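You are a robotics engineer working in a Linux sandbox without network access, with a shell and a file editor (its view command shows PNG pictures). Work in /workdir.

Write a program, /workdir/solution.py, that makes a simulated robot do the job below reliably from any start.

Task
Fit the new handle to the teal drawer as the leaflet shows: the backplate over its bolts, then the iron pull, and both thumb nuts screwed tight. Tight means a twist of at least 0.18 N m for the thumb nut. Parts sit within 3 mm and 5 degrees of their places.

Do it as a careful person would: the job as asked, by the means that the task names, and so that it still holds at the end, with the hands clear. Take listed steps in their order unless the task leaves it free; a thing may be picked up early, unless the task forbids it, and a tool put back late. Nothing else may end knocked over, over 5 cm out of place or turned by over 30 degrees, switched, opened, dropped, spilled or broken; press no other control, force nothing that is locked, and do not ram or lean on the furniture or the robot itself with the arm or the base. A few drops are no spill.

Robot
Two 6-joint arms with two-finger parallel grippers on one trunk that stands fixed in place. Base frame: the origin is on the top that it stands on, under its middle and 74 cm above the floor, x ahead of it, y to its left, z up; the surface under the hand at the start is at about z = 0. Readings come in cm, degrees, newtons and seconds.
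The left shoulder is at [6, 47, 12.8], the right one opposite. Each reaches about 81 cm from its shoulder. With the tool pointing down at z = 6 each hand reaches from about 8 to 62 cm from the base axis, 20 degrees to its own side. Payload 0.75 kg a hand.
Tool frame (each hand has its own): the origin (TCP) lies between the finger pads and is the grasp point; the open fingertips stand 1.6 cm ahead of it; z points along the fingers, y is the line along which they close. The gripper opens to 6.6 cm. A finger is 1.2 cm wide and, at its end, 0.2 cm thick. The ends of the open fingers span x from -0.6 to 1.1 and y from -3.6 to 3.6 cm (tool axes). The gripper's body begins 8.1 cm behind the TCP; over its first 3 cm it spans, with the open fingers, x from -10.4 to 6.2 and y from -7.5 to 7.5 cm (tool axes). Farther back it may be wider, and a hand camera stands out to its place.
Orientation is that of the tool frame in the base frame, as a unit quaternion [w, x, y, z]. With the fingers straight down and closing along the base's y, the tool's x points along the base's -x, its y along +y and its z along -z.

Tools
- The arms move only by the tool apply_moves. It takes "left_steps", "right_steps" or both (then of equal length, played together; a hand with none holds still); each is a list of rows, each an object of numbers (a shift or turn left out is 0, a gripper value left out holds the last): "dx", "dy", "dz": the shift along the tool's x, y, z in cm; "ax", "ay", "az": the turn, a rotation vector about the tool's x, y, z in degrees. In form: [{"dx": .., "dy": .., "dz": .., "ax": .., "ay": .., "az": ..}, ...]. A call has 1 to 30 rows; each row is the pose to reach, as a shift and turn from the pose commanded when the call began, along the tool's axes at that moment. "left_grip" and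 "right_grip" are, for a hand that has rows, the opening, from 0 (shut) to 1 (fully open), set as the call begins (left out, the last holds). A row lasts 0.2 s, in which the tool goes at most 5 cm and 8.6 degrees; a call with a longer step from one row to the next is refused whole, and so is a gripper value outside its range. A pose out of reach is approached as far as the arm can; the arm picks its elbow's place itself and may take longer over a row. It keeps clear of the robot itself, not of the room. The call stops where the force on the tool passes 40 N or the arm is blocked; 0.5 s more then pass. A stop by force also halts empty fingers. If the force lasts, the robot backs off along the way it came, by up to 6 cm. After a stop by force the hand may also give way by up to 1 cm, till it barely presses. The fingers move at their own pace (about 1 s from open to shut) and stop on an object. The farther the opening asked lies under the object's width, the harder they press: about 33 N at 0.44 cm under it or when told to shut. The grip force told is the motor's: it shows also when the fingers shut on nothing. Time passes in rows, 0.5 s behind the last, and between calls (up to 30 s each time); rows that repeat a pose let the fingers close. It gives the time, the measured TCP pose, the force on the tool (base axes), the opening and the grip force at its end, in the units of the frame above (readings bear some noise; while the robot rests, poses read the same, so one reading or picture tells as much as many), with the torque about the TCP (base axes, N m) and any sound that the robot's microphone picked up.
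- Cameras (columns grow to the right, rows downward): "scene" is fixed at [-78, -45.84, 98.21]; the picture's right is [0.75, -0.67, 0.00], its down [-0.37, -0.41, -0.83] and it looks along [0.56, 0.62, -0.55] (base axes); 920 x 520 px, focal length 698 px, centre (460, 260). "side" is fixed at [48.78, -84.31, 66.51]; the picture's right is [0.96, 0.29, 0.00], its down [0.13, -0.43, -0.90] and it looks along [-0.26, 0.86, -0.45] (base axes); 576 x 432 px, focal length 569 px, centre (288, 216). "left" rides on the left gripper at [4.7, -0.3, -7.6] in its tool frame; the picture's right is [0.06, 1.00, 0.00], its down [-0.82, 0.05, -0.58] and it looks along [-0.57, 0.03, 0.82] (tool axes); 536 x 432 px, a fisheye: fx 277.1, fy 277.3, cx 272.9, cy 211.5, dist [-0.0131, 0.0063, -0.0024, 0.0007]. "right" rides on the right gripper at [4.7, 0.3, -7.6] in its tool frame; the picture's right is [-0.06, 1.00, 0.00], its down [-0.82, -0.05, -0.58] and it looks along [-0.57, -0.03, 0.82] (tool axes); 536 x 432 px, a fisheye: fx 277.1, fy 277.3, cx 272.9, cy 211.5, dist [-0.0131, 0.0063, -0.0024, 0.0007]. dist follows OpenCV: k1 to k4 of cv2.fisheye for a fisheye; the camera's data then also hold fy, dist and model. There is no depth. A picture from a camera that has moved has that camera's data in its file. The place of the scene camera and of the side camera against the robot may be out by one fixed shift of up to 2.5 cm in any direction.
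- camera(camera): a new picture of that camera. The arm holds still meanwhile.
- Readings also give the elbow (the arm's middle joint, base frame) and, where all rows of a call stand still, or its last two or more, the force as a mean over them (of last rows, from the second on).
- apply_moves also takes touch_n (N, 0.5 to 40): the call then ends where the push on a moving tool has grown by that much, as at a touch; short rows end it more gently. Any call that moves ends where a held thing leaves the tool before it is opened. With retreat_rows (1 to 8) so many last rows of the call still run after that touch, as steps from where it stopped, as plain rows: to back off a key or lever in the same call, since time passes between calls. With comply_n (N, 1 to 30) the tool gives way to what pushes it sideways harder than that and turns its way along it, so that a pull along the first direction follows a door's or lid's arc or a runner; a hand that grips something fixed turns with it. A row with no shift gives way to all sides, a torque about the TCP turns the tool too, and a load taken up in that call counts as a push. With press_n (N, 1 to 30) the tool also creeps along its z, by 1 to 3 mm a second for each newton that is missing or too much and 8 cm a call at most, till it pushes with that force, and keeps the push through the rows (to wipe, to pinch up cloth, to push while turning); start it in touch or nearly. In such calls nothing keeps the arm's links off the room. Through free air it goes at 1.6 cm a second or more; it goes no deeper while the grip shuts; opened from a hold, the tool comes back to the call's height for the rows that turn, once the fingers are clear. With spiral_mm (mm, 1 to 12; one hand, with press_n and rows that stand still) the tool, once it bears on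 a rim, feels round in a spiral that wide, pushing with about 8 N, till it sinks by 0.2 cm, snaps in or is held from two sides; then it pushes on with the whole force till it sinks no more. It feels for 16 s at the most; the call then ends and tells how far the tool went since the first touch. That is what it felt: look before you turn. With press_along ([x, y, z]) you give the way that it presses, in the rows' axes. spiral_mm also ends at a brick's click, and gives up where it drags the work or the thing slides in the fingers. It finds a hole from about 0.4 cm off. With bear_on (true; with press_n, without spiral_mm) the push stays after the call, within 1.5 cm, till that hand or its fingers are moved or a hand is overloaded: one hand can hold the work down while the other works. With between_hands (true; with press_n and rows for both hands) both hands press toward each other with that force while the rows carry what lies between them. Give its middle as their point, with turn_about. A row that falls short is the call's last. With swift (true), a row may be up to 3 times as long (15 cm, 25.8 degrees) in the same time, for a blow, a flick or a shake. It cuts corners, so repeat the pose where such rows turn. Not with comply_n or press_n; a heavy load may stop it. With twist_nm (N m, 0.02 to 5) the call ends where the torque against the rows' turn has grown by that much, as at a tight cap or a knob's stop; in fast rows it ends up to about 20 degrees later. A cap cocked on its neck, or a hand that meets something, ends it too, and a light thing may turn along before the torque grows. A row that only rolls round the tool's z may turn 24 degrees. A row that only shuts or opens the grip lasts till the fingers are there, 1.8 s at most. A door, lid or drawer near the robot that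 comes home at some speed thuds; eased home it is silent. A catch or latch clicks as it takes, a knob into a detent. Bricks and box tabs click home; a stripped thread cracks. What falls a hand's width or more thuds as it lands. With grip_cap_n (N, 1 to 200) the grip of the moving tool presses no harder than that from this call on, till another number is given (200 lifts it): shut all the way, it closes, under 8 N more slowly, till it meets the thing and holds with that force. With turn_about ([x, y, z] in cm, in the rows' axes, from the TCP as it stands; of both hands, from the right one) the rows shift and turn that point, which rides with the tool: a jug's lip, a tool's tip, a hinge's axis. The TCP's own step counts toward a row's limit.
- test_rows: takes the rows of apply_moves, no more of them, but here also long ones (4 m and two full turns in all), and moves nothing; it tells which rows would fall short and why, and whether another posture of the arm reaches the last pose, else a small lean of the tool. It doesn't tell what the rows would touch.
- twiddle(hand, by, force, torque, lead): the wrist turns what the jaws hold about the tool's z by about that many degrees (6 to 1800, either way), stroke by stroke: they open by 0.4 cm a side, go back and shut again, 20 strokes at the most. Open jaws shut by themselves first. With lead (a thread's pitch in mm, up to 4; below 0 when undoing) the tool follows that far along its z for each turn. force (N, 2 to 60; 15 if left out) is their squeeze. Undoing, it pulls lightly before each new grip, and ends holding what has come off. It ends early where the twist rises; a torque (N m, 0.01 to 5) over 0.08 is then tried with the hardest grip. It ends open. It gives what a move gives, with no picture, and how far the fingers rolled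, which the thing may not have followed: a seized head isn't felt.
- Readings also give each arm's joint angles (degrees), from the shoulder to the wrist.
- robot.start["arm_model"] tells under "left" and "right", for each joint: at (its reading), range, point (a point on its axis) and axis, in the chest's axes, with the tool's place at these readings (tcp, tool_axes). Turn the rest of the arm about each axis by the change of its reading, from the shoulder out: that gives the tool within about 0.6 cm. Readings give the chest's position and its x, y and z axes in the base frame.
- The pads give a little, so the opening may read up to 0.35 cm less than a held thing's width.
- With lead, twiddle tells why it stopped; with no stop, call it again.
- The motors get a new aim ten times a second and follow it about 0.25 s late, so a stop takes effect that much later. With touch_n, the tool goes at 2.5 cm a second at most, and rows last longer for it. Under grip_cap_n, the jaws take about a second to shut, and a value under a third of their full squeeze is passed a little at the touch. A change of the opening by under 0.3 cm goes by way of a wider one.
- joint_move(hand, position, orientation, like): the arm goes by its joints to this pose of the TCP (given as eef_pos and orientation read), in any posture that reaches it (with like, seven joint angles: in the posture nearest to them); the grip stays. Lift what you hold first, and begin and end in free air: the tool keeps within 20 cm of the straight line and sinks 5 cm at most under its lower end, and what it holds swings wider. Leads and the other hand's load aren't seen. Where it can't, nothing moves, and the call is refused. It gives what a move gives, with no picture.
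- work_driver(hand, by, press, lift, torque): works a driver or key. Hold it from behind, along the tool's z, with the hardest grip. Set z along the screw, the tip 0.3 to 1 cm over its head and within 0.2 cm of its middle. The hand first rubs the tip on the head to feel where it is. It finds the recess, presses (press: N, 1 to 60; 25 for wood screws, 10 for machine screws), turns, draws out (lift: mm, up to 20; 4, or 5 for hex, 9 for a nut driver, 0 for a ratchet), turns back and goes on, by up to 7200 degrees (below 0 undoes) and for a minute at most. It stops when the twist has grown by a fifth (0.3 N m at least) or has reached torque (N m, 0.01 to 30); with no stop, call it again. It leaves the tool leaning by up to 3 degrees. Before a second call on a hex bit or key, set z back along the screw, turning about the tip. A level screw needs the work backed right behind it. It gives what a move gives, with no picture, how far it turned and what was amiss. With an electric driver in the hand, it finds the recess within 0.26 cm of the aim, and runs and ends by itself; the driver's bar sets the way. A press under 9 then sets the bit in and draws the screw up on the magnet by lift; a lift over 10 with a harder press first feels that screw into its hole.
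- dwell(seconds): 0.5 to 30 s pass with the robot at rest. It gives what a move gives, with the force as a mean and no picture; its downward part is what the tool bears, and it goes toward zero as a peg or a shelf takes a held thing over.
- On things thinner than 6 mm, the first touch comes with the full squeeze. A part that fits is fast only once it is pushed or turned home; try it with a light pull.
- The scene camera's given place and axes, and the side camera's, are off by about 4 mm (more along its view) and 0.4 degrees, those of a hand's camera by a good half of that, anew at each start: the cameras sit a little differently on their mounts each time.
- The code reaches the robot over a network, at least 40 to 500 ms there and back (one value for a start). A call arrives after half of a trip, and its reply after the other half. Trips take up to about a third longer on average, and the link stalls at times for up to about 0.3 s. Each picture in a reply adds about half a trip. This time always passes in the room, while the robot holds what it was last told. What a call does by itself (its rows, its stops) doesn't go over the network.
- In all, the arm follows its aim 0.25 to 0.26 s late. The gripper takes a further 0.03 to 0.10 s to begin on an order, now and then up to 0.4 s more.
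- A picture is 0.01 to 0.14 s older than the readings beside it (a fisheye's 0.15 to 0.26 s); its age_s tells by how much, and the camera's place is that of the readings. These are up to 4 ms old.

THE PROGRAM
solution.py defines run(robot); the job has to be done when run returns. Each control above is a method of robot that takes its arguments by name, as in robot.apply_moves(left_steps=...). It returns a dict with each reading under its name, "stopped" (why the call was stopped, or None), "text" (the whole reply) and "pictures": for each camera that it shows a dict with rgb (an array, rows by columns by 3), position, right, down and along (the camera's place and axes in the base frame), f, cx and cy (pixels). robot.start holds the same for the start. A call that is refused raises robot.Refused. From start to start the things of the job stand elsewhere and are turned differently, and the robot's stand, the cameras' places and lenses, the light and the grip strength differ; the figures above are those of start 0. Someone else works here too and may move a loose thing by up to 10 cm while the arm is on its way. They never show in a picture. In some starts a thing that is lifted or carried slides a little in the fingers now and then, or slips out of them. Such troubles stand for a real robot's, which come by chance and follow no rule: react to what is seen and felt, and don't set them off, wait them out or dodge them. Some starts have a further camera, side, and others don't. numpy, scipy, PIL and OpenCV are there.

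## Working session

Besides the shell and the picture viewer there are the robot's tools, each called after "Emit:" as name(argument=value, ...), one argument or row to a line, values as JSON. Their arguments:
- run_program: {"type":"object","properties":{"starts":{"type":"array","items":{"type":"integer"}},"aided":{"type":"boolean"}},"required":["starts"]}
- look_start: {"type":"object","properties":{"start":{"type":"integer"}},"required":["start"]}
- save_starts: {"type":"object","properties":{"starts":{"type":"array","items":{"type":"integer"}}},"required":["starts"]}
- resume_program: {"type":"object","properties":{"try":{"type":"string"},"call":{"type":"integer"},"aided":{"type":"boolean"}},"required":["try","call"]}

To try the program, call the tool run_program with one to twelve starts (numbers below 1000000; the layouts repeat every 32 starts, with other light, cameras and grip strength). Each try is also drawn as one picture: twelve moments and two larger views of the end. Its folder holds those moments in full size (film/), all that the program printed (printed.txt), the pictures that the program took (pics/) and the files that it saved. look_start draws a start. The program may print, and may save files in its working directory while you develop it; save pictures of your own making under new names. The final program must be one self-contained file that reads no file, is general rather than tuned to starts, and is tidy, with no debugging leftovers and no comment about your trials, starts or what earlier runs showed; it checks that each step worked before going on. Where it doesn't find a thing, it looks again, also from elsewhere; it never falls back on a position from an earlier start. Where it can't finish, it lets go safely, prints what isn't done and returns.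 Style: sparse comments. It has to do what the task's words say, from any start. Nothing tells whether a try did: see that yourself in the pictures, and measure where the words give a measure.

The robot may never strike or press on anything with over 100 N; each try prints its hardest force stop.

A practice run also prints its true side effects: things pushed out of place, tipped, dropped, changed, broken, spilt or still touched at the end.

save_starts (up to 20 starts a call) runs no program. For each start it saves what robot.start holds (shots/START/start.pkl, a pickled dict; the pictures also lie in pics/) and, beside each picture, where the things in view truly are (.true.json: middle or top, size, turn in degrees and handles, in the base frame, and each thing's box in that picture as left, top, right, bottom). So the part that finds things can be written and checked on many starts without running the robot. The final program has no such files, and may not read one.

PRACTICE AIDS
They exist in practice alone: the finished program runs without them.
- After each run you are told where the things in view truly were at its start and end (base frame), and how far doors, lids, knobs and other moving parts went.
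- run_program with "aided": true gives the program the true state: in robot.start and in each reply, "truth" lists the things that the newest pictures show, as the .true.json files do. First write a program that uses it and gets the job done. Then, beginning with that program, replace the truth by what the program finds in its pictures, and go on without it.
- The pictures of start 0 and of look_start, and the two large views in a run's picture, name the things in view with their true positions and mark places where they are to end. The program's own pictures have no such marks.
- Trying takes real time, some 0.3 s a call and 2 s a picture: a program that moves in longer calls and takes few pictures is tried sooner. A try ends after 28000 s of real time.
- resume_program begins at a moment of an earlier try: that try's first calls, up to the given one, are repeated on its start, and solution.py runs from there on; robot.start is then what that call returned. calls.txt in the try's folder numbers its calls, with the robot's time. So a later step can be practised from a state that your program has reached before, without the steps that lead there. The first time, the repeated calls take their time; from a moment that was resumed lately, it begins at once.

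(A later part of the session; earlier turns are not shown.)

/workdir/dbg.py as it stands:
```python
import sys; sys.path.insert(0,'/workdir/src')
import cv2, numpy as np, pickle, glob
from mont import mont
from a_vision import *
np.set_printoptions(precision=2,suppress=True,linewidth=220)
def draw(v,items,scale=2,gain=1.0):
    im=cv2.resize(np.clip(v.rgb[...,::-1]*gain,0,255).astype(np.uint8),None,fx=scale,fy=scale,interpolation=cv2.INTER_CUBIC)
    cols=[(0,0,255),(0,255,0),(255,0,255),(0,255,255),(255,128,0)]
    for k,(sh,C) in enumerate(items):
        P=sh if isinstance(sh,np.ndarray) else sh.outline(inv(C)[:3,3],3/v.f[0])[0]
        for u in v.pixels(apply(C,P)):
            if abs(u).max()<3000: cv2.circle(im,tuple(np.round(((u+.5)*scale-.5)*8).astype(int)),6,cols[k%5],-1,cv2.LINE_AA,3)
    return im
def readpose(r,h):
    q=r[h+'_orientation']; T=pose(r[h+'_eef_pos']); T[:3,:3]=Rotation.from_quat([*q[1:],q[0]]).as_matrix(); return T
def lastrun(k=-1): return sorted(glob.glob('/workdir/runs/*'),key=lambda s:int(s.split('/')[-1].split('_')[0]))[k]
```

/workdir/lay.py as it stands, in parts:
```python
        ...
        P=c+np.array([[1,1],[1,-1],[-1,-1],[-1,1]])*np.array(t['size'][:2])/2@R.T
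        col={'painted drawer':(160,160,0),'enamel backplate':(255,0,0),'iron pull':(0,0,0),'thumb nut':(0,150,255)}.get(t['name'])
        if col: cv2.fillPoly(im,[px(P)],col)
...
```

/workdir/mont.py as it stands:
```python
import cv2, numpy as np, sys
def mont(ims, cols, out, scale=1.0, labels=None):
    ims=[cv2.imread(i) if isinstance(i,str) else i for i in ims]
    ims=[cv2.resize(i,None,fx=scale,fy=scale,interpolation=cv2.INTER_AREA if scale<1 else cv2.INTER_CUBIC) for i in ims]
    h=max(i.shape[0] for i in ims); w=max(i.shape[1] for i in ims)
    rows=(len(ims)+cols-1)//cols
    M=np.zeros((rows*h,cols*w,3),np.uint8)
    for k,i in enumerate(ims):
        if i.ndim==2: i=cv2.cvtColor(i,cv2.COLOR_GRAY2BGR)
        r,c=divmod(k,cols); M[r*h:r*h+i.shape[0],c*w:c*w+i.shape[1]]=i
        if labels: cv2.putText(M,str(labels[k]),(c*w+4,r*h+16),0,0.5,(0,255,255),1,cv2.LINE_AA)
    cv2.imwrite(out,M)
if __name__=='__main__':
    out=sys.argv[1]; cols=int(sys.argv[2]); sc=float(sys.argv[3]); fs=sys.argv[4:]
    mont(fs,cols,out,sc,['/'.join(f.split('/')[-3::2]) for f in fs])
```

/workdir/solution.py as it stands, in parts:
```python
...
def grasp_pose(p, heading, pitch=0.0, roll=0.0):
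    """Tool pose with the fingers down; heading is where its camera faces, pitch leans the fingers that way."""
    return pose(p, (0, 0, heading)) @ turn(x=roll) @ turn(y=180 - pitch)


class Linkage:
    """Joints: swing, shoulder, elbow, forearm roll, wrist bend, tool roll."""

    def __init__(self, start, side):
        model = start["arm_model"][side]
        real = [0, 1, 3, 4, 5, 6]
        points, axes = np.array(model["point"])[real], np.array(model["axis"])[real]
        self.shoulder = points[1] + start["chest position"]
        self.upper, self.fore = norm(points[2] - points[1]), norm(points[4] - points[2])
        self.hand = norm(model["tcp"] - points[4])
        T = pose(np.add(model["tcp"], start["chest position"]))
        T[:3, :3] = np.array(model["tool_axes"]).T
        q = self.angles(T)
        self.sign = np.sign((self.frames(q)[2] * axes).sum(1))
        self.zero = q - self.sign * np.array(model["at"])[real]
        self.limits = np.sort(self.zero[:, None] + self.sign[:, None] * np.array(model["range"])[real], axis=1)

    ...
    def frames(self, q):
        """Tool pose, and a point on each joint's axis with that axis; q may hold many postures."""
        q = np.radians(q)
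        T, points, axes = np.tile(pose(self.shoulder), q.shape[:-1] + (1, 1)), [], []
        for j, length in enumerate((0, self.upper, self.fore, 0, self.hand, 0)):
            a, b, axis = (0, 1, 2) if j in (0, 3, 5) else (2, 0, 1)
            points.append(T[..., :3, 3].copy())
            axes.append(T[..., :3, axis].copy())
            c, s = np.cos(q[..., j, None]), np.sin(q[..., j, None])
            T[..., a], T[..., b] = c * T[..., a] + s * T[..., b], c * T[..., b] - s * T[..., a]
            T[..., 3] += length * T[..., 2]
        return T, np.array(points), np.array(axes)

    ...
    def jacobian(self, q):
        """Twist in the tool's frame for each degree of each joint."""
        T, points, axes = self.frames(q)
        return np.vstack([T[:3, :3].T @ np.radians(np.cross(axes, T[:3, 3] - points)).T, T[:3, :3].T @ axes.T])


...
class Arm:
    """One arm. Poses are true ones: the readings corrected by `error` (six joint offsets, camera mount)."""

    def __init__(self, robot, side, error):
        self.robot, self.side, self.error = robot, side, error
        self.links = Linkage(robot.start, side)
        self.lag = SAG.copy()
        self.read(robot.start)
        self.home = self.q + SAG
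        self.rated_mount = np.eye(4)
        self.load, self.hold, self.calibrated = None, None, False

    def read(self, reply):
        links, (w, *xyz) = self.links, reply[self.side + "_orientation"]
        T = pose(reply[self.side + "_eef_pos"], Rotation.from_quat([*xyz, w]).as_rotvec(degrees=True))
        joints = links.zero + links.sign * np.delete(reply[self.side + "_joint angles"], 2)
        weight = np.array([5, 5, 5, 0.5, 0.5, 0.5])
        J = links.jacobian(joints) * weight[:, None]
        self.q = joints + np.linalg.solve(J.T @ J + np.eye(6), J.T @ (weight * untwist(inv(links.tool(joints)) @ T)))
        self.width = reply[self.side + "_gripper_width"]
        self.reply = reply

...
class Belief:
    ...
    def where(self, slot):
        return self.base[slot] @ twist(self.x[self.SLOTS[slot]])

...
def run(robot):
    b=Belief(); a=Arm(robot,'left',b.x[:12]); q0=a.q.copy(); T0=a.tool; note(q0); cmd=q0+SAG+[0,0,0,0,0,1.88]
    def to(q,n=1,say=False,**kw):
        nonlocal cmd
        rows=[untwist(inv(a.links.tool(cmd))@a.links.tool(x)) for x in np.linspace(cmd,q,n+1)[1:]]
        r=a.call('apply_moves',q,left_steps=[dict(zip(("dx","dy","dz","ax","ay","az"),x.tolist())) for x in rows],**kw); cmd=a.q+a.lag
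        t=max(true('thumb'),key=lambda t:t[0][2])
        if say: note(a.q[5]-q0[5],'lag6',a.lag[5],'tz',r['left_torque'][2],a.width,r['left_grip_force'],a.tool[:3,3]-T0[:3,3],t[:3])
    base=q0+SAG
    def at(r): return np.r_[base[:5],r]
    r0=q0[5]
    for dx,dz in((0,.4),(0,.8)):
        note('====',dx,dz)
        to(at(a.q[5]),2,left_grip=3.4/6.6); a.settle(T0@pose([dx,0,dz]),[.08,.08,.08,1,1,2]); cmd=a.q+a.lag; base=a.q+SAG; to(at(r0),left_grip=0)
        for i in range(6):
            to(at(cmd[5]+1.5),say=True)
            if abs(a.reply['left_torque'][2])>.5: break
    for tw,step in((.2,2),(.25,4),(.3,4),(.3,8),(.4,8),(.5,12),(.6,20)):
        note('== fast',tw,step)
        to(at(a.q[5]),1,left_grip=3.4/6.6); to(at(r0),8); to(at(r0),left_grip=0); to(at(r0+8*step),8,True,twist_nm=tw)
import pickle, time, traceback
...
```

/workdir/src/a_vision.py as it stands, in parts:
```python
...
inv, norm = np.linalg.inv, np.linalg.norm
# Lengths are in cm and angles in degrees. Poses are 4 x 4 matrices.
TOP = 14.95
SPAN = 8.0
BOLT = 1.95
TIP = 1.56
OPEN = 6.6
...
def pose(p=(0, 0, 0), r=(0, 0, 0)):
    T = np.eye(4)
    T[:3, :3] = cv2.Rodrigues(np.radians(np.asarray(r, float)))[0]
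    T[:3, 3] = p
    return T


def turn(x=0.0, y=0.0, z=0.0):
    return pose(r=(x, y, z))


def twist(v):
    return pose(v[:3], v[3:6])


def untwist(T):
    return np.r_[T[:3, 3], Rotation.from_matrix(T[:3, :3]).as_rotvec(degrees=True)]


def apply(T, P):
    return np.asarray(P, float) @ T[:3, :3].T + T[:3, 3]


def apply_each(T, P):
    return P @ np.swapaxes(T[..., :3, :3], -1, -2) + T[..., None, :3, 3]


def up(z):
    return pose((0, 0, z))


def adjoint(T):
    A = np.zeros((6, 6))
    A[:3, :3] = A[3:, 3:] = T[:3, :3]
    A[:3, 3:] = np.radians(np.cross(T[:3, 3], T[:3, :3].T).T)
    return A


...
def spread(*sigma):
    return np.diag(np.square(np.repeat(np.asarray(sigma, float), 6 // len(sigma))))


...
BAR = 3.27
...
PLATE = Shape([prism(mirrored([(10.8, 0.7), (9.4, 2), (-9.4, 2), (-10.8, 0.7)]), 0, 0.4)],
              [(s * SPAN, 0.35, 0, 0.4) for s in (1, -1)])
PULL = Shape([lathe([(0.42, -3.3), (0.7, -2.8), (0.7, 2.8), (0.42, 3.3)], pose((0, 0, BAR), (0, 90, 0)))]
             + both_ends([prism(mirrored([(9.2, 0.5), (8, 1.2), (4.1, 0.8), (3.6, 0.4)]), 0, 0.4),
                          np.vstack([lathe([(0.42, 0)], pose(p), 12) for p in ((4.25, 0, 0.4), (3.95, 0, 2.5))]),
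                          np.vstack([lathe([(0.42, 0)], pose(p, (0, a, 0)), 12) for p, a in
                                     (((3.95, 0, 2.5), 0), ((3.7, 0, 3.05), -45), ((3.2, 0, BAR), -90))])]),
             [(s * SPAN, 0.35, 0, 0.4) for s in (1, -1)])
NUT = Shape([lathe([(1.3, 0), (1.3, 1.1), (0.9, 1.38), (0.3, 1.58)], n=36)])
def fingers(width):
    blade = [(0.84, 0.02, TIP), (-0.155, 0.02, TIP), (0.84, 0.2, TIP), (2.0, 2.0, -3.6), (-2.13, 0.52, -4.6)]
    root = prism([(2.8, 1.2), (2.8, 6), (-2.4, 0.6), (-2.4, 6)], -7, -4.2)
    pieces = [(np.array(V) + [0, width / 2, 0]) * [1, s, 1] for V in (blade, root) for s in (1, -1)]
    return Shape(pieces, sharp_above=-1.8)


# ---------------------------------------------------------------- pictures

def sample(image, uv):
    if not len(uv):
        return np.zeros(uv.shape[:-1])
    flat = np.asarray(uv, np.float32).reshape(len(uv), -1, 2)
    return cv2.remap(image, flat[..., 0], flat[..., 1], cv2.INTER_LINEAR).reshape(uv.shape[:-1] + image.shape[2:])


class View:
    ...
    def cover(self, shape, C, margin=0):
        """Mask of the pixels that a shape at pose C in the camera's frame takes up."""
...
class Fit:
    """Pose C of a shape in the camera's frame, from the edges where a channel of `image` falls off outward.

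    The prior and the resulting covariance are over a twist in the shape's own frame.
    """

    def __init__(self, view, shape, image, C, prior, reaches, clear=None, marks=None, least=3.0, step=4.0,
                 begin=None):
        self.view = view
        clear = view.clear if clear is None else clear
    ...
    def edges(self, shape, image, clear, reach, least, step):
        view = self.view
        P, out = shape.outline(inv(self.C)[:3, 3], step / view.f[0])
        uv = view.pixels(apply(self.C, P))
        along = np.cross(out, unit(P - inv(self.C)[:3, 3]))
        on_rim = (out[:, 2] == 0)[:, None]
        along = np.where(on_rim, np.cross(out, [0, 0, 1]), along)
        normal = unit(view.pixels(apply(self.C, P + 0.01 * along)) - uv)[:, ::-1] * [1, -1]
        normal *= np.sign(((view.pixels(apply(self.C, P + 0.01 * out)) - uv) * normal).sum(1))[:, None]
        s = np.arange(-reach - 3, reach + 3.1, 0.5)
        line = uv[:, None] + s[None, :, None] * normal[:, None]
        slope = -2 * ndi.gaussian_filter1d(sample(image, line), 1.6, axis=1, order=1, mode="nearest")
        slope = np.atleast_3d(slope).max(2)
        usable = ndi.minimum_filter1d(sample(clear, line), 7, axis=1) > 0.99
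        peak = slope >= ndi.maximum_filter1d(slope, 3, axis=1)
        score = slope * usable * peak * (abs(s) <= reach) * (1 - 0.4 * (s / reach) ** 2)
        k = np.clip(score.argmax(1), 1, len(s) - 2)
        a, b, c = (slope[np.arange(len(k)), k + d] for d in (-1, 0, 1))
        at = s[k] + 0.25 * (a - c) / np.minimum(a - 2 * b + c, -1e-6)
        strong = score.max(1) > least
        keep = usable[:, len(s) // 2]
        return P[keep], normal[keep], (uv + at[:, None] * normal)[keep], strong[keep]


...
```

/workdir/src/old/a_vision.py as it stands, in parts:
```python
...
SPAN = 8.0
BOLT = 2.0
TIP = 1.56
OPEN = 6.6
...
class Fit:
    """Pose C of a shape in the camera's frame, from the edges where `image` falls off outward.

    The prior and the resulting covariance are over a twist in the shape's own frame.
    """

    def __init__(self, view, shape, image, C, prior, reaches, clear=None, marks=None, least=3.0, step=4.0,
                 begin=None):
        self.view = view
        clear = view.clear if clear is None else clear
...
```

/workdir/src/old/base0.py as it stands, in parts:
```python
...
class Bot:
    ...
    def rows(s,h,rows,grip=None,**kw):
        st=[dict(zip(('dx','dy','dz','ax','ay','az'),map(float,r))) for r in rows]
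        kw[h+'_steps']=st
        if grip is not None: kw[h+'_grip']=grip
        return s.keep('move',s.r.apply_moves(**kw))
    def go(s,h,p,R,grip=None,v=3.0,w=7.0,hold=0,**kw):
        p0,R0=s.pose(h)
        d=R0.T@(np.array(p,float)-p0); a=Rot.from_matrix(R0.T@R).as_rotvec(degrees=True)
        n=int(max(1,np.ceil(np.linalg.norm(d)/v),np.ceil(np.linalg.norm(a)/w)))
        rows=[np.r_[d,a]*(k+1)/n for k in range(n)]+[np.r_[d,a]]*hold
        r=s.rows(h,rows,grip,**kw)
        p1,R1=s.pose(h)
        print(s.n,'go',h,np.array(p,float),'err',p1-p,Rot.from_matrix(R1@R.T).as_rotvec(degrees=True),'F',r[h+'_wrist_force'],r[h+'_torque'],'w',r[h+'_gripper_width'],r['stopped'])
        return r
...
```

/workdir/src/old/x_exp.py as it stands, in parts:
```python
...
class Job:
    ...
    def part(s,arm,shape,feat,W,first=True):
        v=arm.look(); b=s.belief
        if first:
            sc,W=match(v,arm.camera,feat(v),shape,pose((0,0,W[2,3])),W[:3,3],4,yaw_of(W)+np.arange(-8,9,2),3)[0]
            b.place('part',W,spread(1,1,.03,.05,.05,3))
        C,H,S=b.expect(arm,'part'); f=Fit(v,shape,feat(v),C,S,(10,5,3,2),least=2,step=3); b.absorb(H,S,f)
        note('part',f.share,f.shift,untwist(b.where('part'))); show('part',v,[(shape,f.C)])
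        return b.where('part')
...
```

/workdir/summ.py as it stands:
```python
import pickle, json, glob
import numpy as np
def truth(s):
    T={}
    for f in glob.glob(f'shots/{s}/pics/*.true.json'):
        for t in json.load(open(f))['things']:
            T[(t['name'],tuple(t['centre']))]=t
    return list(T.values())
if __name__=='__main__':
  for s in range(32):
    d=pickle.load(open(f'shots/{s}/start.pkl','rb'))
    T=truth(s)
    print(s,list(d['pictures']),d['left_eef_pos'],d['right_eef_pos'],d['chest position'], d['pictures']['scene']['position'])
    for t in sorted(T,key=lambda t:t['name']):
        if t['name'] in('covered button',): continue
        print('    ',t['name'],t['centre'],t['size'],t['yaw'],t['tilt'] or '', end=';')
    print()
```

View /workdir/v/a.png

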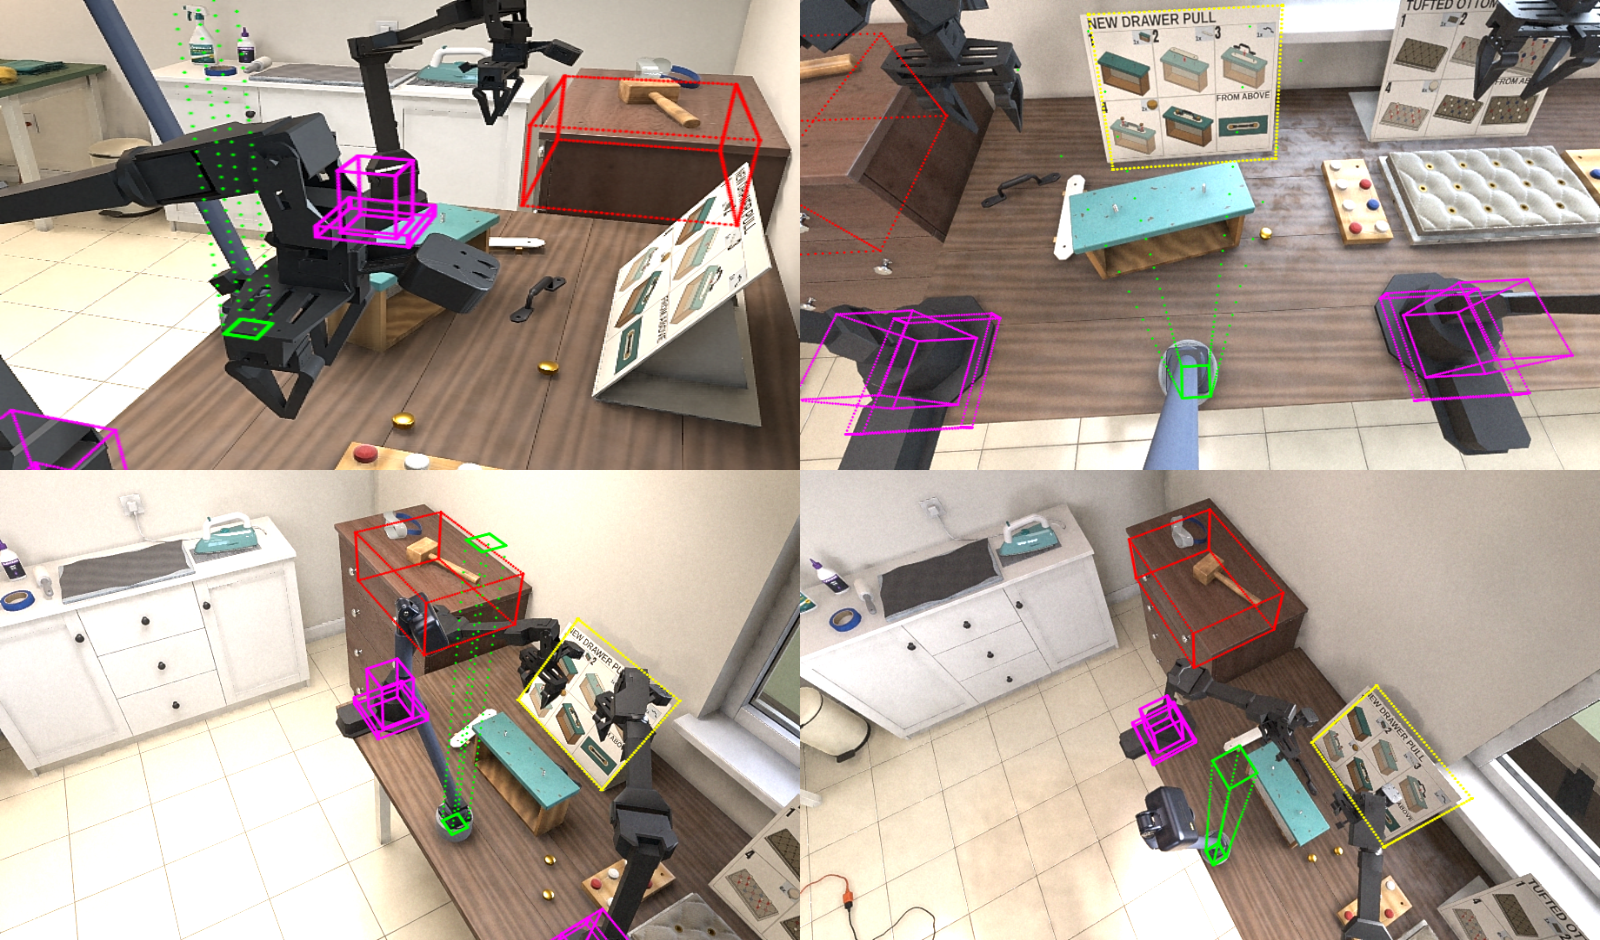

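```bash
cd /workdir
mkdir -p src/old && cp src/a_vision.py src/b_kin.py src/old/ && mv src/x_*.py src/base0.py src/vis0.py src/old/ && python3 - <<'E'
s=open('/workdir/src/a_vision.py').read()
s=s.replace("TOP = 14.9\n","TOP = 14.95\n").replace("BOLT = 2.0\n","BOLT = 1.95\n")
s=s.replace("""    return np.asarray(P, float) @ T[:3, :3].T + T[:3, 3]
""","""    return np.asarray(P, float) @ T[:3, :3].T + T[:3, 3]


def apply_each(T, P):
    return P @ np.swapaxes(T[..., :3, :3], -1, -2) + T[..., None, :3, 3]


def up(z):
    return pose((0, 0, z))
""")
s=s.replace("""        slope = -2 * ndi.gaussian_filter1d(sample(image, line), 1.6, axis=1, order=1, mode="nearest")
""","""        slope = -2 * ndi.gaussian_filter1d(sample(image, line), 1.6, axis=1, order=1, mode="nearest")
        slope = np.atleast_3d(slope).max(2)
""")
s=s.replace("where `image` falls off outward","where a channel of `image` falls off outward")
open('/workdir/src/a_vision.py','w').write(s)
E
cat > src/b_kin.py <<'E'
from a_vision import *  #DEV


# -------------------------------------------------------------- kinematics

def grasp_pose(p, heading, pitch=0.0, roll=0.0):
    """Tool pose with the fingers down; heading is where its camera faces, pitch leans the fingers that way."""
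    return pose(p, (0, 0, heading)) @ turn(x=roll) @ turn(y=180 - pitch)


class Linkage:
    """Joints: swing, shoulder, elbow, forearm roll, wrist bend, tool roll."""

    def __init__(self, start, side):
        model = start["arm_model"][side]
        real = [0, 1, 3, 4, 5, 6]
        points, axes = np.array(model["point"])[real], np.array(model["axis"])[real]
        self.shoulder = points[1] + start["chest position"]
        self.upper, self.fore = norm(points[2] - points[1]), norm(points[4] - points[2])
        self.hand = norm(model["tcp"] - points[4])
        T = pose(np.add(model["tcp"], start["chest position"]))
        T[:3, :3] = np.array(model["tool_axes"]).T
        q = self.angles(T)
        self.sign = np.sign((self.frames(q)[2] * axes).sum(1))
        self.zero = q - self.sign * np.array(model["at"])[real]
        limits = np.sort(self.zero[:, None] + self.sign[:, None] * np.array(model["range"])[real], axis=1)
        self.low = np.maximum(limits[:, 0] + 5, [-150, -90, 22, -80, 20, -145])
        self.high = np.minimum(limits[:, 1] - 5, [150, 100, 148, 80, 125, 145])

    def angles(self, T):
        x, y, z = np.moveaxis(T[..., :3, 3] - self.hand * T[..., :3, 2] - self.shoulder, -1, 0)
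        a, b = self.upper, self.fore
        bend = np.arccos(np.clip((x * x + y * y + z * z - a * a - b * b) / (2 * a * b), -1, 1))
        lift = np.arctan2(z, np.hypot(x, y)) + np.arctan2(b * np.sin(bend), a + b * np.cos(bend))
        q = np.degrees(np.stack([np.arctan2(y, x), np.pi / 2 - lift, bend] + [0 * x] * 3, -1))
        M = np.swapaxes(self.tool(q)[..., :3, :3], -1, -2) @ T[..., :3, :3]
        wrist = [np.arctan2(M[..., 1, 2], M[..., 0, 2]), np.arccos(np.clip(M[..., 2, 2], -1, 1)),
                 np.arctan2(M[..., 2, 1], -M[..., 2, 0])]
        q[..., 3:] = np.degrees(np.stack(wrist, -1))
        return q

    def frames(self, q):
        """Tool pose, and a point on each joint's axis with that axis; q may hold many postures."""
        q = np.radians(q)
        T, points, axes = np.tile(pose(self.shoulder), q.shape[:-1] + (1, 1)), [], []
        for j, length in enumerate((0, self.upper, self.fore, 0, self.hand, 0)):
            a, b, axis = (0, 1, 2) if j in (0, 3, 5) else (2, 0, 1)
            points.append(T[..., :3, 3].copy())
            axes.append(T[..., :3, axis].copy())
            c, s = np.cos(q[..., j, None]), np.sin(q[..., j, None])
            T[..., a], T[..., b] = c * T[..., a] + s * T[..., b], c * T[..., b] - s * T[..., a]
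            T[..., 3] += length * T[..., 2]
        return T, np.array(points), np.array(axes)

    def tool(self, q):
        return self.frames(q)[0]

    def jacobian(self, q):
        """Twist in the tool's frame for each degree of each joint."""
        T, points, axes = self.frames(q)
        return np.vstack([T[:3, :3].T @ np.radians(np.cross(axes, T[:3, 3] - points)).T, T[:3, :3].T @ axes.T])

    def allows(self, q):
        return ((q >= self.low) & (q <= self.high)).all(-1)


# -------------------------------------------------------------------- arms

PLAY = np.array([0.18, 0.62, 0.32, 0.2, 0.18, 0.22])
SAG = np.array([0, -1.1, -0.45, 0, 0, 0])


class Trouble(Exception):
    """A step went wrong and may be tried again."""


class Arm:
    """One arm. Poses are true ones: the readings corrected by `error` (six joint offsets, camera mount).

    `lag` is how far the commanded joints lie beyond the read ones; `hold` is the load's pose in the tool.
    """

    def __init__(self, robot, side, error):
        self.robot, self.side, self.error = robot, side, error
        self.links = Linkage(robot.start, side)
        self.sign = np.sign(self.links.shoulder[1])
        self.lag = SAG.copy()
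        self.load, self.hold = None, None
        self.calibrated, self.finger_fits = False, 0
        self.read(robot.start)
        self.lens = View(robot.start["pictures"][side])
        self.rated_mount = inv(self.links.tool(self.q)) @ self.lens.T

    def read(self, reply):
        links, (w, *xyz) = self.links, reply[self.side + "_orientation"]
        T = pose(reply[self.side + "_eef_pos"], Rotation.from_quat([*xyz, w]).as_rotvec(degrees=True))
        joints = links.zero + links.sign * np.delete(reply[self.side + "_joint angles"], 2)
        weight = np.array([5, 5, 5, 0.5, 0.5, 0.5])
        J = links.jacobian(joints) * weight[:, None]
        self.q = joints + np.linalg.solve(J.T @ J + np.eye(6), J.T @ (weight * untwist(inv(links.tool(joints)) @ T)))
        self.width = reply[self.side + "_gripper_width"]
        self.torque = -T[:3, 2] @ reply[self.side + "_torque"]

    def call(self, tool, aim, **arguments):
        reply = getattr(self.robot, tool)(**arguments)
        self.read(reply)
        self.lag = SAG.copy() if reply["stopped"] else aim - self.q
        if self.load and abs(self.width - self.load.kind.width) > 0.6:
            part, self.load = self.load, None
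            part.pose = self.tool @ self.hold
            raise Trouble(f"the {part.kind.name} is not in the fingers")
        if reply["stopped"] and "twist_nm" not in arguments:
            raise Trouble(reply["stopped"])
        return not reply["stopped"]

    @property
    def tool(self):
        return self.links.tool(self.q + self.error[:6])

    @property
    def mount(self):
        return self.rated_mount @ twist(self.error[6:])

    @property
    def camera(self):
        return self.tool @ self.mount

    def angles(self, T):
        return self.links.angles(T) - self.error[:6]

    def send(self, aims, width=None, **options):
        rows = [untwist(T) for T in inv(self.links.tool(self.q + self.lag)) @ self.links.tool(np.array(aims))]
        options[self.side + "_steps"] = [dict(zip(("dx", "dy", "dz", "ax", "ay", "az"), r.tolist())) for r in rows]
        if width is not None:
            options[self.side + "_grip"] = float(np.clip(width / OPEN, 0, 1))
        return self.call("apply_moves", aims[-1], **options)

    def follow(self, postures, pace, rest=0, **options):
        """Go through the postures, commanding each joint ahead by its sag and by the play of its friction."""
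        postures = np.vstack([self.q, postures])
        lead = SAG + PLAY * np.tanh(np.diff(postures, axis=0) / 0.1)
        aims, last = [], self.q + self.lag
        for q in postures + np.vstack([lead[0], lead]):
            T = self.links.tool(np.linspace(last, q, 9))
            steps = np.array([untwist(inv(a) @ b) for a, b in zip(T, T[1:])])
            n = int(8 * max(norm(steps[:, :3], axis=1).max() / pace, norm(steps[:, 3:], axis=1).max() / 7.5)) + 1
            aims += list(np.linspace(last, q, n + 1)[1:])
            last = q
        aims += [last] * rest
        for some in np.array_split(np.array(aims), (len(aims) + 21) // 22):
            self.send(some, **options)

    def slide(self, T, pace=1.0, **options):
        begin = self.tool
        way = untwist(inv(begin) @ T)
        line = np.array([begin @ twist(way * t) for t in np.linspace(0, 1, int(norm(way[:3]) / 1.5) + 2)[1:]])
        self.follow(np.clip(self.angles(line), self.links.low - 4, self.links.high + 4), pace, **options)

    def trim_lag(self, was):
        """After a move in free air the lag is known, which keeps its reckoning from drifting."""
        moved = abs(self.q - was) > 0.1 + 0.3 * PLAY
        self.lag += 0.5 * moved * (SAG + PLAY * np.sign(self.q - was) - self.lag)

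    def settle(self, T, within, frame=np.eye(4), tries=8):
        """Creep to T till the miss, as a twist of `frame` in the tool, is within bounds; few joints move at a time."""
        within = np.asarray(within, float)
        for left in range(tries, -1, -1):
            miss = untwist(inv(self.tool @ frame) @ T @ frame) / within
            if abs(miss).max() < 1 or not left or abs(self.lag - SAG).max() > 2.2:
                return abs(miss).max()
            J = adjoint(inv(frame)) @ self.links.jacobian(self.q) / within[:, None]
            choices = []
            for bits in range(1, 64):
                A = J * (bits >> np.arange(6) & 1)
                step = np.linalg.solve(A.T @ A + 0.05 * np.eye(6), A.T @ miss)
                choices.append((norm(miss - A @ step) ** 2 + norm(0.05 * A) ** 2 + 0.05 * step @ step, step))
            step = min(choices, key=lambda c: c[0])[1]
            slack, was = self.lag - SAG, self.q
            push = np.sign(step) * np.maximum(0.85 * PLAY, slack * np.sign(step))
            self.send([was + 0.9 * step + SAG + np.where(step != 0, push, np.clip(slack, -0.7 * PLAY, 0.7 * PLAY))])

    def grip(self, width, force=35):
        self.send([self.q + self.lag] * 3, width, grip_cap_n=force)

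    def look(self):
        self.call("dwell", self.q + self.lag, seconds=0.5)
        view = View(self.robot.camera(camera=self.side)["pictures"][self.side])
        view.T = self.camera
        view.clear = self.unhidden(self.width)
        return view

    def unhidden(self, width):
        return self.lens.clear * (1 - self.lens.cover(fingers(width), inv(self.mount), 4 if self.finger_fits else 12))


class Belief:
    """Kalman filter over both arms' errors and the drawer's pose."""

    SLOTS = {"left": slice(0, 12), "right": slice(12, 24)}

    def __init__(self):
        self.x = np.zeros(30)
        self.P = np.diag(np.square([1.0, 0.5, 0.6, 2.8, 1.6, 3.0, 0.22, 0.22, 0.22, 0.2, 0.15, 0.1] * 2 + [1] * 6))
        self.base = None

    @property
    def drawer(self):
        return self.base @ twist(self.x[24:])

    def place_drawer(self, T):
        self.base, self.x[24:], self.P[24:], self.P[:, 24:] = T, 0, 0, 0
        self.P[24:, 24:] = spread(4, 4, 0.02, 0.03, 0.03, 8)

    def loosen_drawer(self):
        self.P[24:, 24:] += spread(0.2, 0.2, 0, 0, 0, 0.7)

    def expect(self, arm, drawer):
        """Pose of the drawer, or else of the tool, in the arm's camera, with its Jacobian and covariance."""
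        H, first = np.zeros((6, 30)), self.SLOTS[arm.side].start
        C = inv(arm.camera) @ self.drawer if drawer else inv(arm.mount)
        to_thing = adjoint(inv(arm.mount @ C))
        H[:, first + 6:first + 12] = -adjoint(inv(C))
        if drawer:
            H[:, first:first + 6] = -to_thing @ arm.links.jacobian(arm.q + arm.error[:6])
            H[:, 24:] = np.eye(6)
        return C, H, H @ self.P @ H.T + to_thing @ spread(0.05, 0.2) @ to_thing.T * (1 if drawer else 0.15)

    def absorb(self, H, S, fit):
        gain = self.P @ H.T @ inv(S)
        self.x += gain @ fit.shift
        self.P -= gain @ (S - fit.cov) @ gain.T
        self.P = (self.P + self.P.T) / 2
E
cat > t15.py <<'E'
from dbg import *
from b_kin import *
import types
ims=[];rows=[]
for s in range(32):
    d=pickle.load(open(f'shots/{s}/start.pkl','rb'))
    for h in('left','right'):
        b=Belief(); a=Arm(types.SimpleNamespace(start=d),h,b.x[b.SLOTS[h]]); v=a.lens
        C,H,S=b.expect(a,False)
        f=Fit(v,fingers(a.width),np.dstack([-v.g,2*(v.b-1.3*v.r),.5*v.g]),C,S,(16,10,5,2,2))
        rows.append([s,f.share,f.good,*f.shift[:3],f.swell]); ims.append((f.share,draw(v,[(fingers(a.width),f.C)],1,1.3)[100:330,70:470]))
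R=np.array(rows); print(R[np.argsort(R[:,1])[:8]]); print(np.percentile(R[:,1],[10,25,50]),R[:,3:].std(0),R[:,3:].mean(0),abs(R[:,3:]).max(0)); print(a.links.low,a.links.high)
mont([i for _,i in sorted(ims,key=lambda t:t[0])[:6]],3,'v/a.png',1)
E
python3 t15.py
```

```text
[[14.    0.36 34.    0.12 -0.16  0.08  0.01]
 [25.    0.79 77.    0.01  0.15 -0.19 -0.47]
 [ 2.    0.89 82.   -0.02  0.06  0.26  0.32]
 [15.    0.91 85.   -0.06 -0.24  0.1   0.1 ]
 [16.    0.93 89.    0.2  -0.25 -0.21  0.01]
 [23.    0.93 84.   -0.17 -0.1   0.42  0.32]
 [19.    0.93 85.   -0.05  0.06  0.27  0.25]
 [ 5.    0.94 89.   -0.    0.2   0.01  0.04]]
[0.93 0.97 0.99] [0.18 0.18 0.19 0.14] [-0.05 -0.01  0.07  0.13] [0.57 0.45 0.49 0.47]
[-150.    -87.78   22.    -80.     20.   -145.  ] [150.    76.22 148.    80.   120.98 145.  ]
```

```bash
cd /workdir && cat > src/c_room.py <<'E'
from b_kin import *  #DEV


# ------------------------------------------------------------------- parts

def white(view):
    return np.minimum(view.r, view.b)


def grey(view):
    return view.b - 1.5 * view.r


def dark(view):
    return -view.g


def yellow(view):
    return (view.r + view.g) / 2 - view.b


def brass(view):
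    return 200 * np.clip(yellow(view) / (yellow(view) + 2 * view.b + 15), 0.05, 0.4)


def teal(view):
    return np.clip((view.g - view.r) / (view.g + view.r + 20), -0.02, 0.08)


@dataclass(eq=False)
class Kind:
    name: str
    shape: Shape
    on_table: Callable
    on_drawer: Callable
    edges: tuple
    width: float
    openings: tuple
    grip_height: float
    depths: tuple
    seat: float
    turns: tuple
    shifts: tuple
    rolls: tuple

    def __post_init__(self):
        corners = np.vstack(self.shape.pieces)
        self.low, self.high = corners.min(0), corners.max(0)
        self.points = lattice(self.low, self.high)
        self.turns = np.array([turn(z=a) for a in self.turns])
        self.holes = np.array([(hole[0], 0, 0) for hole in self.shape.holes] or [(0, 0, 0)], float)
        leans = list(itertools.product(self.shifts, (0, -12, 12, -24, 24, 35), self.rolls))
        self.grasps = np.array([grasp_pose((x, y, self.grip_height), 0, pitch, roll)
                                @ pose((-0.25, 0, self.depths[1] - TIP + self.width / 2 * abs(np.radians(roll))))
                                for (x, y), pitch, roll in leans])
        self.awkward = np.array([x * x + 2 * y * y + (pitch / 15) ** 2 + 7 * (roll / max(self.rolls)) ** 2
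                                 for (x, y), pitch, roll in leans])

    def image(self, view):
        return np.dstack([feature(view) for feature in self.edges]).squeeze()


@dataclass(eq=False)
class Part:
    kind: Kind
    pose: np.ndarray = None
    fitted: np.ndarray = None


def lattice(low, high, step=2.0):
    axes = [np.linspace(a, b, int(np.ceil((b - a) / step)) + 1) for a, b in zip(low, high)]
    P = np.stack(np.meshgrid(*axes), -1).reshape(-1, 3)
    return P[((P == low) | (P == high)).any(1)]


BACKPLATE = Kind("backplate", PLATE, white, white, (white,), width=3.9, openings=(6.6, 5.2), grip_height=0.2,
                 depths=(0.1, 0.55), seat=0.0, turns=(0, 180), rolls=(0, -6, 6, -12, 12),
                 shifts=tuple(itertools.product((0, -1.6, 1.6), (0, -0.8, 0.8))))
HANDLE = Kind("pull", PULL, grey, dark, (grey, dark), width=1.3, openings=(3.6, 2.6), grip_height=BAR,
              depths=(0.3, 1.2), seat=0.4, turns=(0, 180), rolls=(0, -12, 12, -24, 24, -36, 36),
              shifts=((0, 0), (-1.5, 0), (1.5, 0)))
THUMB_NUT = Kind("thumb nut", NUT, brass, brass, (yellow,), width=2.5, openings=(4.4, 3.5), grip_height=0.65,
                 depths=(-0.1, 0.45), seat=0.9, turns=range(0, 360, 20), rolls=(0, -6, 6, -12, 12), shifts=((0, 0),))


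# -------------------------------------------------------------------- room

def hand_points(width):
    """Points on the gripper's body, and on its fingertips, in the tool's frame."""
    h = width / 2
    finger = [lattice((-0.2 - 0.35 * d, h, TIP - d), (0.9 + 0.27 * d, h + 0.25 + 0.33 * d, TIP - d), 2.5)
              for d in (0, 1.5, 3, 4.5, 6)]
    finger = [np.vstack([P, P * [1, -1, 1]]) for P in finger]
    body = [lattice((-3, -7.5, -9.5), (3, 7.5, -6.2)), lattice((4, -1.1, -8.6), (6.2, 1.1, -6.6), 2.2),
            lattice((-10.4, -2.5, -12.1), (-4.4, 2.5, -8.1))]
    return np.vstack(body + finger[2:]), np.vstack(finger[:2])


class Box:
    def __init__(self, low, high, T=np.eye(4)):
        self.inward, self.half = inv(T @ pose(np.add(low, high) / 2)), np.subtract(high, low) / 2

    def distance(self, P):
        d = abs(apply(self.inward, P) - 0.0) - self.half
        return norm(np.maximum(d, 0), axis=-1) + np.minimum(d.max(-1), 0)

    def gap(self, clouds):
        """Least distance of each cloud of points; those far off get only a lower bound."""
        middle = clouds.mean(1)
        gap = self.distance(middle) - norm(clouds[0] - middle[0], axis=1).max()
        gap[gap < 7] = self.distance(clouds[gap < 7]).min(1)
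        return gap

    def hides(self, eye, P):
        origin = apply(self.inward, eye)
        ray = apply(self.inward, P) - origin + 1e-9
        a, b = (-self.half - origin) / ray, (self.half - origin) / ray
        return np.maximum(np.minimum(a, b).max(-1), 0) < np.minimum(np.maximum(a, b).min(-1), 1)


class Room:
    """What the arms must keep clear of, and the choice of grasps and ways that do so."""

    def __init__(self, belief, arms, parts):
        self.belief, self.arms, self.parts = belief, arms, parts
        self.leaflet, self.rest = None, None
        self.robot = [Box((-3, -3, 0), (3, 3, 90), turn(y=-15)), Box((-5, -5, 0), (5, 5, 6))]
        for arm in arms:
            foot = pose((arm.links.shoulder[0] - 2, arm.links.shoulder[1], 0))
            self.robot += [Box((-9, -9, 0), (9, 9, 3), foot), Box((-6, -6, 0), (6, 6, 17), foot)]

    def drawer_box(self):
        return Box((-16, -5.6, -TOP), (16, 5.6, 0), self.belief.drawer)

    def in_sight(self):
        boxes = self.robot + ([] if self.belief.base is None else [self.drawer_box()])
        return boxes + ([] if self.leaflet is None else [Box((-0.3, -21.5, -1), (0.5, 21.5, 33), self.leaflet)])

    def borders(self):
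        """Furniture lines the work area on the far side and on the left, so keep within what the job takes up."""
        used = np.vstack([(0, 0, 0)] + [apply(p.pose, p.kind.points) for p in self.parts if p.pose is not None])
        far = max(used[:, 0].max() + 2, 43 if self.leaflet is None else 52)
        return [Box((0, -90, -5), (20, 90, 33), pose((far, 0, 0), (0, 35, 0))),
                Box((22, max(used[:, 1].max() + 5, 53), 0), (80, 120, 24))]

    def loose(self, but):
        boxes = [Box(p.kind.low, p.kind.high, p.pose) for p in self.parts
                 if p is not but and p.pose is not None and p.fitted is None]
        if self.rest is not None and not (but and but.kind is BACKPLATE):
            boxes.append(Box((-8, -2.8, -1.4), (8, 2.8, 0), self.rest))
        return boxes

    def floor(self, p):
        return TOP if self.belief.base is not None and self.drawer_box().distance([*p[:2], 1]) < 0 else 0.0

    def clearance(self, arm, q, width, part=None, cargo=None):
        T, joints, _ = arm.links.frames(q + arm.error[:6])
        body, tips = hand_points(width)
        if cargo is not None:
            body = np.vstack([body, tips, cargo])
        body, tips = apply_each(T, body), apply_each(T, tips)
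        links = np.concatenate([np.linspace(joints[2], joints[4], 9, axis=1),
                                np.linspace(joints[4], T[:, :3, 3], 7, axis=1)[1:4]], 1)
        gaps = [body[..., 2].min(1)]
        for box in self.in_sight() + self.borders():
            gaps += [box.gap(body), box.distance(links).min(1) - 3.8]
        for box in self.loose(part):
            gaps += [box.gap(body), box.gap(tips) + 0.7]
        return np.min(gaps, 0)

    def cost(self, arm, T, width, part=None, backs=(0, 3, 6, 9)):
        """How poorly the arm can stand at each tool pose of T and back away from it; infinite where it cannot."""
        flat = T.reshape(-1, 4, 4)
        q = arm.angles(flat)
        cost = (np.maximum(42 - q[:, 2], 0) / 10) ** 2 + (q[:, 5] / 140) ** 4
        gap = np.where(arm.links.allows(q) & arm.links.allows(arm.angles(up(3) @ flat)), 2.0, 0.0)
        for back in backs:
            live = gap > 0.3
            if live.any():
                q = np.clip(arm.angles(flat[live] @ up(-back)), arm.links.low, arm.links.high)
                gap[live] = np.minimum(gap[live], self.clearance(arm, q, width, part))
        return np.where(gap > 0.3, cost + 4 * (2 - gap) ** 2, np.inf).reshape(T.shape[:-2])

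    def put_costs(self, arm, part, sites, grasps):
        """Cost of setting the part on each site (rows) with each grasp (columns), and the best turn for it."""
        T = (np.array(sites)[:, None] @ part.kind.turns)[:, :, None] @ grasps
        cost = self.cost(arm, T, part.kind.openings[1], part, (0, 6))
        return cost.min(1), cost.argmin(1)

    def take_options(self, arm, part):
        """Cost, tool pose in the part's frame and opening of the best way to take the part with each grasp."""
        kind, options = part.kind, []
        for extra, width in enumerate(kind.openings):
            G = kind.turns[:, None] @ kind.grasps
            T = part.pose @ G
            sunk = self.floor(part.pose[:3, 3]) + 0.05 - apply_each(T, hand_points(width)[1])[..., 2].min(-1)
            back = np.maximum(sunk, 0) / np.maximum(-T[..., 2, 2], 0.1)
            G[..., 3] -= back[..., None] * G[..., 2]
            aside = abs(inv(G) @ [0, 0, kind.grip_height, 1])[..., 1]
            fits = (back <= kind.depths[1] - kind.depths[0]) & (aside + kind.width / 2 + 0.35 < width / 2)
            options += zip(np.where(fits, self.cost(arm, part.pose @ G, width, part) + extra, np.inf), G,
                           itertools.repeat(width))
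        costs, poses, widths = map(np.array, zip(*options))
        best = costs.argmin(0)
        return costs.min(0) + kind.awkward, poses[best, np.arange(len(best))], widths[best]

    def halfway_sites(self, part, goals):
        """Free places to set the part down for a new grasp, and the cost from each of them on to a goal."""
        kind, D = part.kind, self.belief.drawer
        yaws = (0,) if kind is THUMB_NUT else (0, 45, 90, 135)
        sites = np.array([pose((x, y, 0), (0, 0, yaw)) for x in range(10, 42, 4) for y in range(-10, 44, 4)
                          for yaw in yaws])
        clouds = apply_each(sites, kind.points)
        gap = np.min([box.gap(clouds) for box in self.in_sight() + self.borders() + self.loose(None)], 0)
        sites = list(sites[gap > 3])
        if kind is THUMB_NUT:
            sites += [D @ pose((x, 0, 0)) for x in (-13.4, 13.4)]
        sites = np.array(sites).reshape(-1, 4, 4)
        plain = abs(kind.grasps[:, 1, 2]) + abs(kind.grasps[:, 1, 3]) < 0.01
        onward = np.full(len(sites), np.inf)
        for arm in self.arms:
            last = self.put_costs(arm, part, goals, kind.grasps[plain])[0].min(0) + kind.awkward[plain]
            some = np.argsort(last)[:3]
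            first = self.put_costs(arm, part, sites, kind.grasps[plain][some])[0]
            onward = np.minimum(onward, (first + last[some]).min(1))
        return sites[onward < np.inf], onward[onward < np.inf] + (10 if kind is THUMB_NUT else 20)

    def plan_grasp(self, part, goals):
        """The arm, grasp and opening that bring the part to a goal most easily, if need be by a halfway site."""
        takes = {arm: self.take_options(arm, part) for arm in self.arms}

        def best(sites, onward, count):
            plans = []
            for arm, (costs, grasps, widths) in takes.items():
                some = [i for i in np.argsort(costs)[:count] if costs[i] < np.inf]
                if some and len(sites):
                    put = (self.put_costs(arm, part, sites, grasps[some])[0] + onward).min(0)
                    plans += [(costs[i] + c, arm, grasps[i], widths[i]) for i, c in zip(some, put)]
            return min(plans, key=lambda plan: plan[0], default=(np.inf,))

        plan = best(goals, 0, None)
        if plan[0] > 12:
            sites, onward = self.halfway_sites(part, goals)
            plan = min(plan, best(sites, onward[:, None], 10), key=lambda plan: plan[0])
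        if plan[0] == np.inf:
            raise Trouble(f"no hand can take the {part.kind.name} where it lies")
        return plan

    def plan_site(self, arm, goals):
        """Where to bring what the arm holds: the index of a goal or None, and the part's pose there."""
        part, grasp = arm.load, inv(arm.hold)[None]
        cost, turns = self.put_costs(arm, part, goals, grasp)
        if cost.min() < np.inf:
            i = cost.argmin()
            return i, goals[i] @ part.kind.turns[turns[i, 0]]
        sites, onward = self.halfway_sites(part, goals)
        cost, turns = self.put_costs(arm, part, sites, grasp)
        if not np.isfinite(cost).any():
            return None, part.pose
        i = (cost[:, 0] + onward).argmin()
        return None, sites[i] @ part.kind.turns[turns[i, 0]]

    def route(self, arm, T):
        """Postures that lead to T: up as far as needed, across by the joints, and down."""
        def posture(T):
            return np.clip(arm.angles(T), arm.links.low, arm.links.high)

        def gap(*qs):
            way = np.vstack([np.linspace(a, b, int(abs(b - a).max() / 2.5) + 2) for a, b in zip(qs, qs[1:])])
            return self.clearance(arm, way, arm.width, arm.load, cargo).min()

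        cargo = apply(arm.hold, arm.load.kind.points) if arm.load else np.zeros((0, 3))
        out, down = ([posture(up(z) @ end) for z in range(0, 32, 4)] for end in (arm.tool, T))
        pairs = sorted(itertools.product(range(len(out)), repeat=2), key=sum)
        hub = posture(grasp_pose((24, 26 * arm.sign, 33), 0))
        for margin, via in ((3, []), (1.5, []), (1.5, [hub]), (0.5, [hub])):
            for i, j in pairs:
                if gap(out[i], *via, down[j]) > margin:
                    return out[1:i + 1] + via + down[j::-1]
        raise Trouble("there is no clear way for the arm")
E
sed -i 's/abs(apply(self.inward, P) - 0.0)/abs(apply(self.inward, P))/' src/c_room.py
sed -i '1i import itertools\nfrom dataclasses import dataclass\nfrom typing import Callable\n' src/a_vision.py
cat > t16.py <<'E'
from dbg import *
from c_room import *
from summ import truth
import types,time,sys
from multiprocessing import Pool
def lean(G):
    z=G[:3,2]; y=G[:3,1]; x=G[:3,0]; return 'p%.0f r%.0f'%(np.degrees(np.arctan2(-x[2],-z[2])),np.degrees(np.arcsin(y[2])))
def one(s):
    d=pickle.load(open(f'shots/{s}/start.pkl','rb')); b=Belief(); R=types.SimpleNamespace(start=d)
    arms=[Arm(R,h,b.x[b.SLOTS[h]]) for h in('left','right')]; parts=[]; room=Room(b,arms,parts)
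    for t in sorted(truth(s),key=lambda t:t['name']):
        P=lambda z:pose([*t['centre'][:2],z],[0,0,t['yaw']])
        if 'drawer' in t['name']: b.place_drawer(P(TOP))
        if 'backplate' in t['name']: parts.append(Part(BACKPLATE,P(1.4))); room.rest=P(1.4)
        if 'iron pull' in t['name']: parts.append(Part(HANDLE,P(0)))
        if 'thumb' in t['name']: parts.append(Part(THUMB_NUT,P(0)))
        if t['name']=='leaflet' and t['centre'][1]>-30: room.leaflet=P(0)@turn(z=90)@pose((-9.6,0,0),(0,35,0))
    out=f'{s:2d}'; t0=time.time(); bolts=[8,-8]
    for p in parts:
        goals=[b.drawer@pose((x,0,1.2)) for x in (bolts if p.kind is THUMB_NUT else [0])]
        out+=' | '+p.kind.name[-5:]
        for k in range(3):
            try: c,arm,G,w=room.plan_grasp(p,goals)
            except Trouble as e: out+=' FAIL'; break
            gap=room.clearance(arm,arm.angles((p.pose@G)[None]),w,p)[0]
            arm.load,arm.hold=p,inv(G); i,W=room.plan_site(arm,goals)
            out+=f' {arm.side[0].upper()}{c:.0f} {lean(G)}'+(f' g{gap:.1f}' if gap<2 else '')
            arm.q=arm.angles(p.pose@G@up(-4)); arm.width=p.kind.width
            try: room.route(arm,up(4)@W@G)
            except Trouble: out+=' NOROUTE'
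            arm.load=None; p.pose=W
            if i is not None:
                p.fitted=W
                if p.kind is THUMB_NUT: bolts.pop(i)
                break
            out+=f' >{W[:3,3].round().astype(int)}'
    return out+f' {time.time()-t0:.0f}s'
if __name__=='__main__':
    for l in Pool(8).map(one,range(32)): print(l)
E
nproc; OMP_NUM_THREADS=1 python3 t16.py
```

```text
2multiprocessing.pool.RemoteTraceback: 
"""
Traceback (most recent call last):
  File "/workdir/t16.py", line 23, in one
    try: c,arm,G,w=room.plan_grasp(p,goals)
                   ~~~~~~~~~~~~~~~^^^^^^^^^
  File "/workdir/src/c_room.py", line 230, in plan_grasp
    takes = {arm: self.take_options(arm, part) for arm in self.arms}
                  ~~~~~~~~~~~~~~~~~^^^^^^^^^^^
  File "/workdir/src/c_room.py", line 201, in take_options
    options += zip(np.where(fits, self.cost(arm, part.pose @ G, width, part) + extra, np.inf), G,
                                  ~~~~~~~~~^^^^^^^^^^^^^^^^^^^^^^^^^^^^^^^^^
  File "/workdir/src/c_room.py", line 181, in cost
    gap[live] = np.minimum(gap[live], self.clearance(arm, q, width, part))
                                      ~~~~~~~~~~~~~~^^^^^^^^^^^^^^^^^^^^^
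  File "/workdir/src/c_room.py", line 162, in clearance
    links = np.concatenate([np.linspace(joints[2], joints[4], 9, axis=1),
ValueError: all the input array dimensions except for the concatenation axis must match exactly, but along dimension 0, the array at index 0 has size 383 and the array at index 1 has size 3
"""

The above exception was the direct cause of the following exception:

Traceback (most recent call last):
  File "/workdir/t16.py", line 39, in <module>
    for l in Pool(8).map(one,range(32)): print(l)
             ~~~~~~~~~~~^^^^^^^^^^^^^^^
ValueError: all the input array dimensions except for the concatenation axis must match exactly, but along dimension 0, the array at index 0 has size 383 and the array at index 1 has size 3
```

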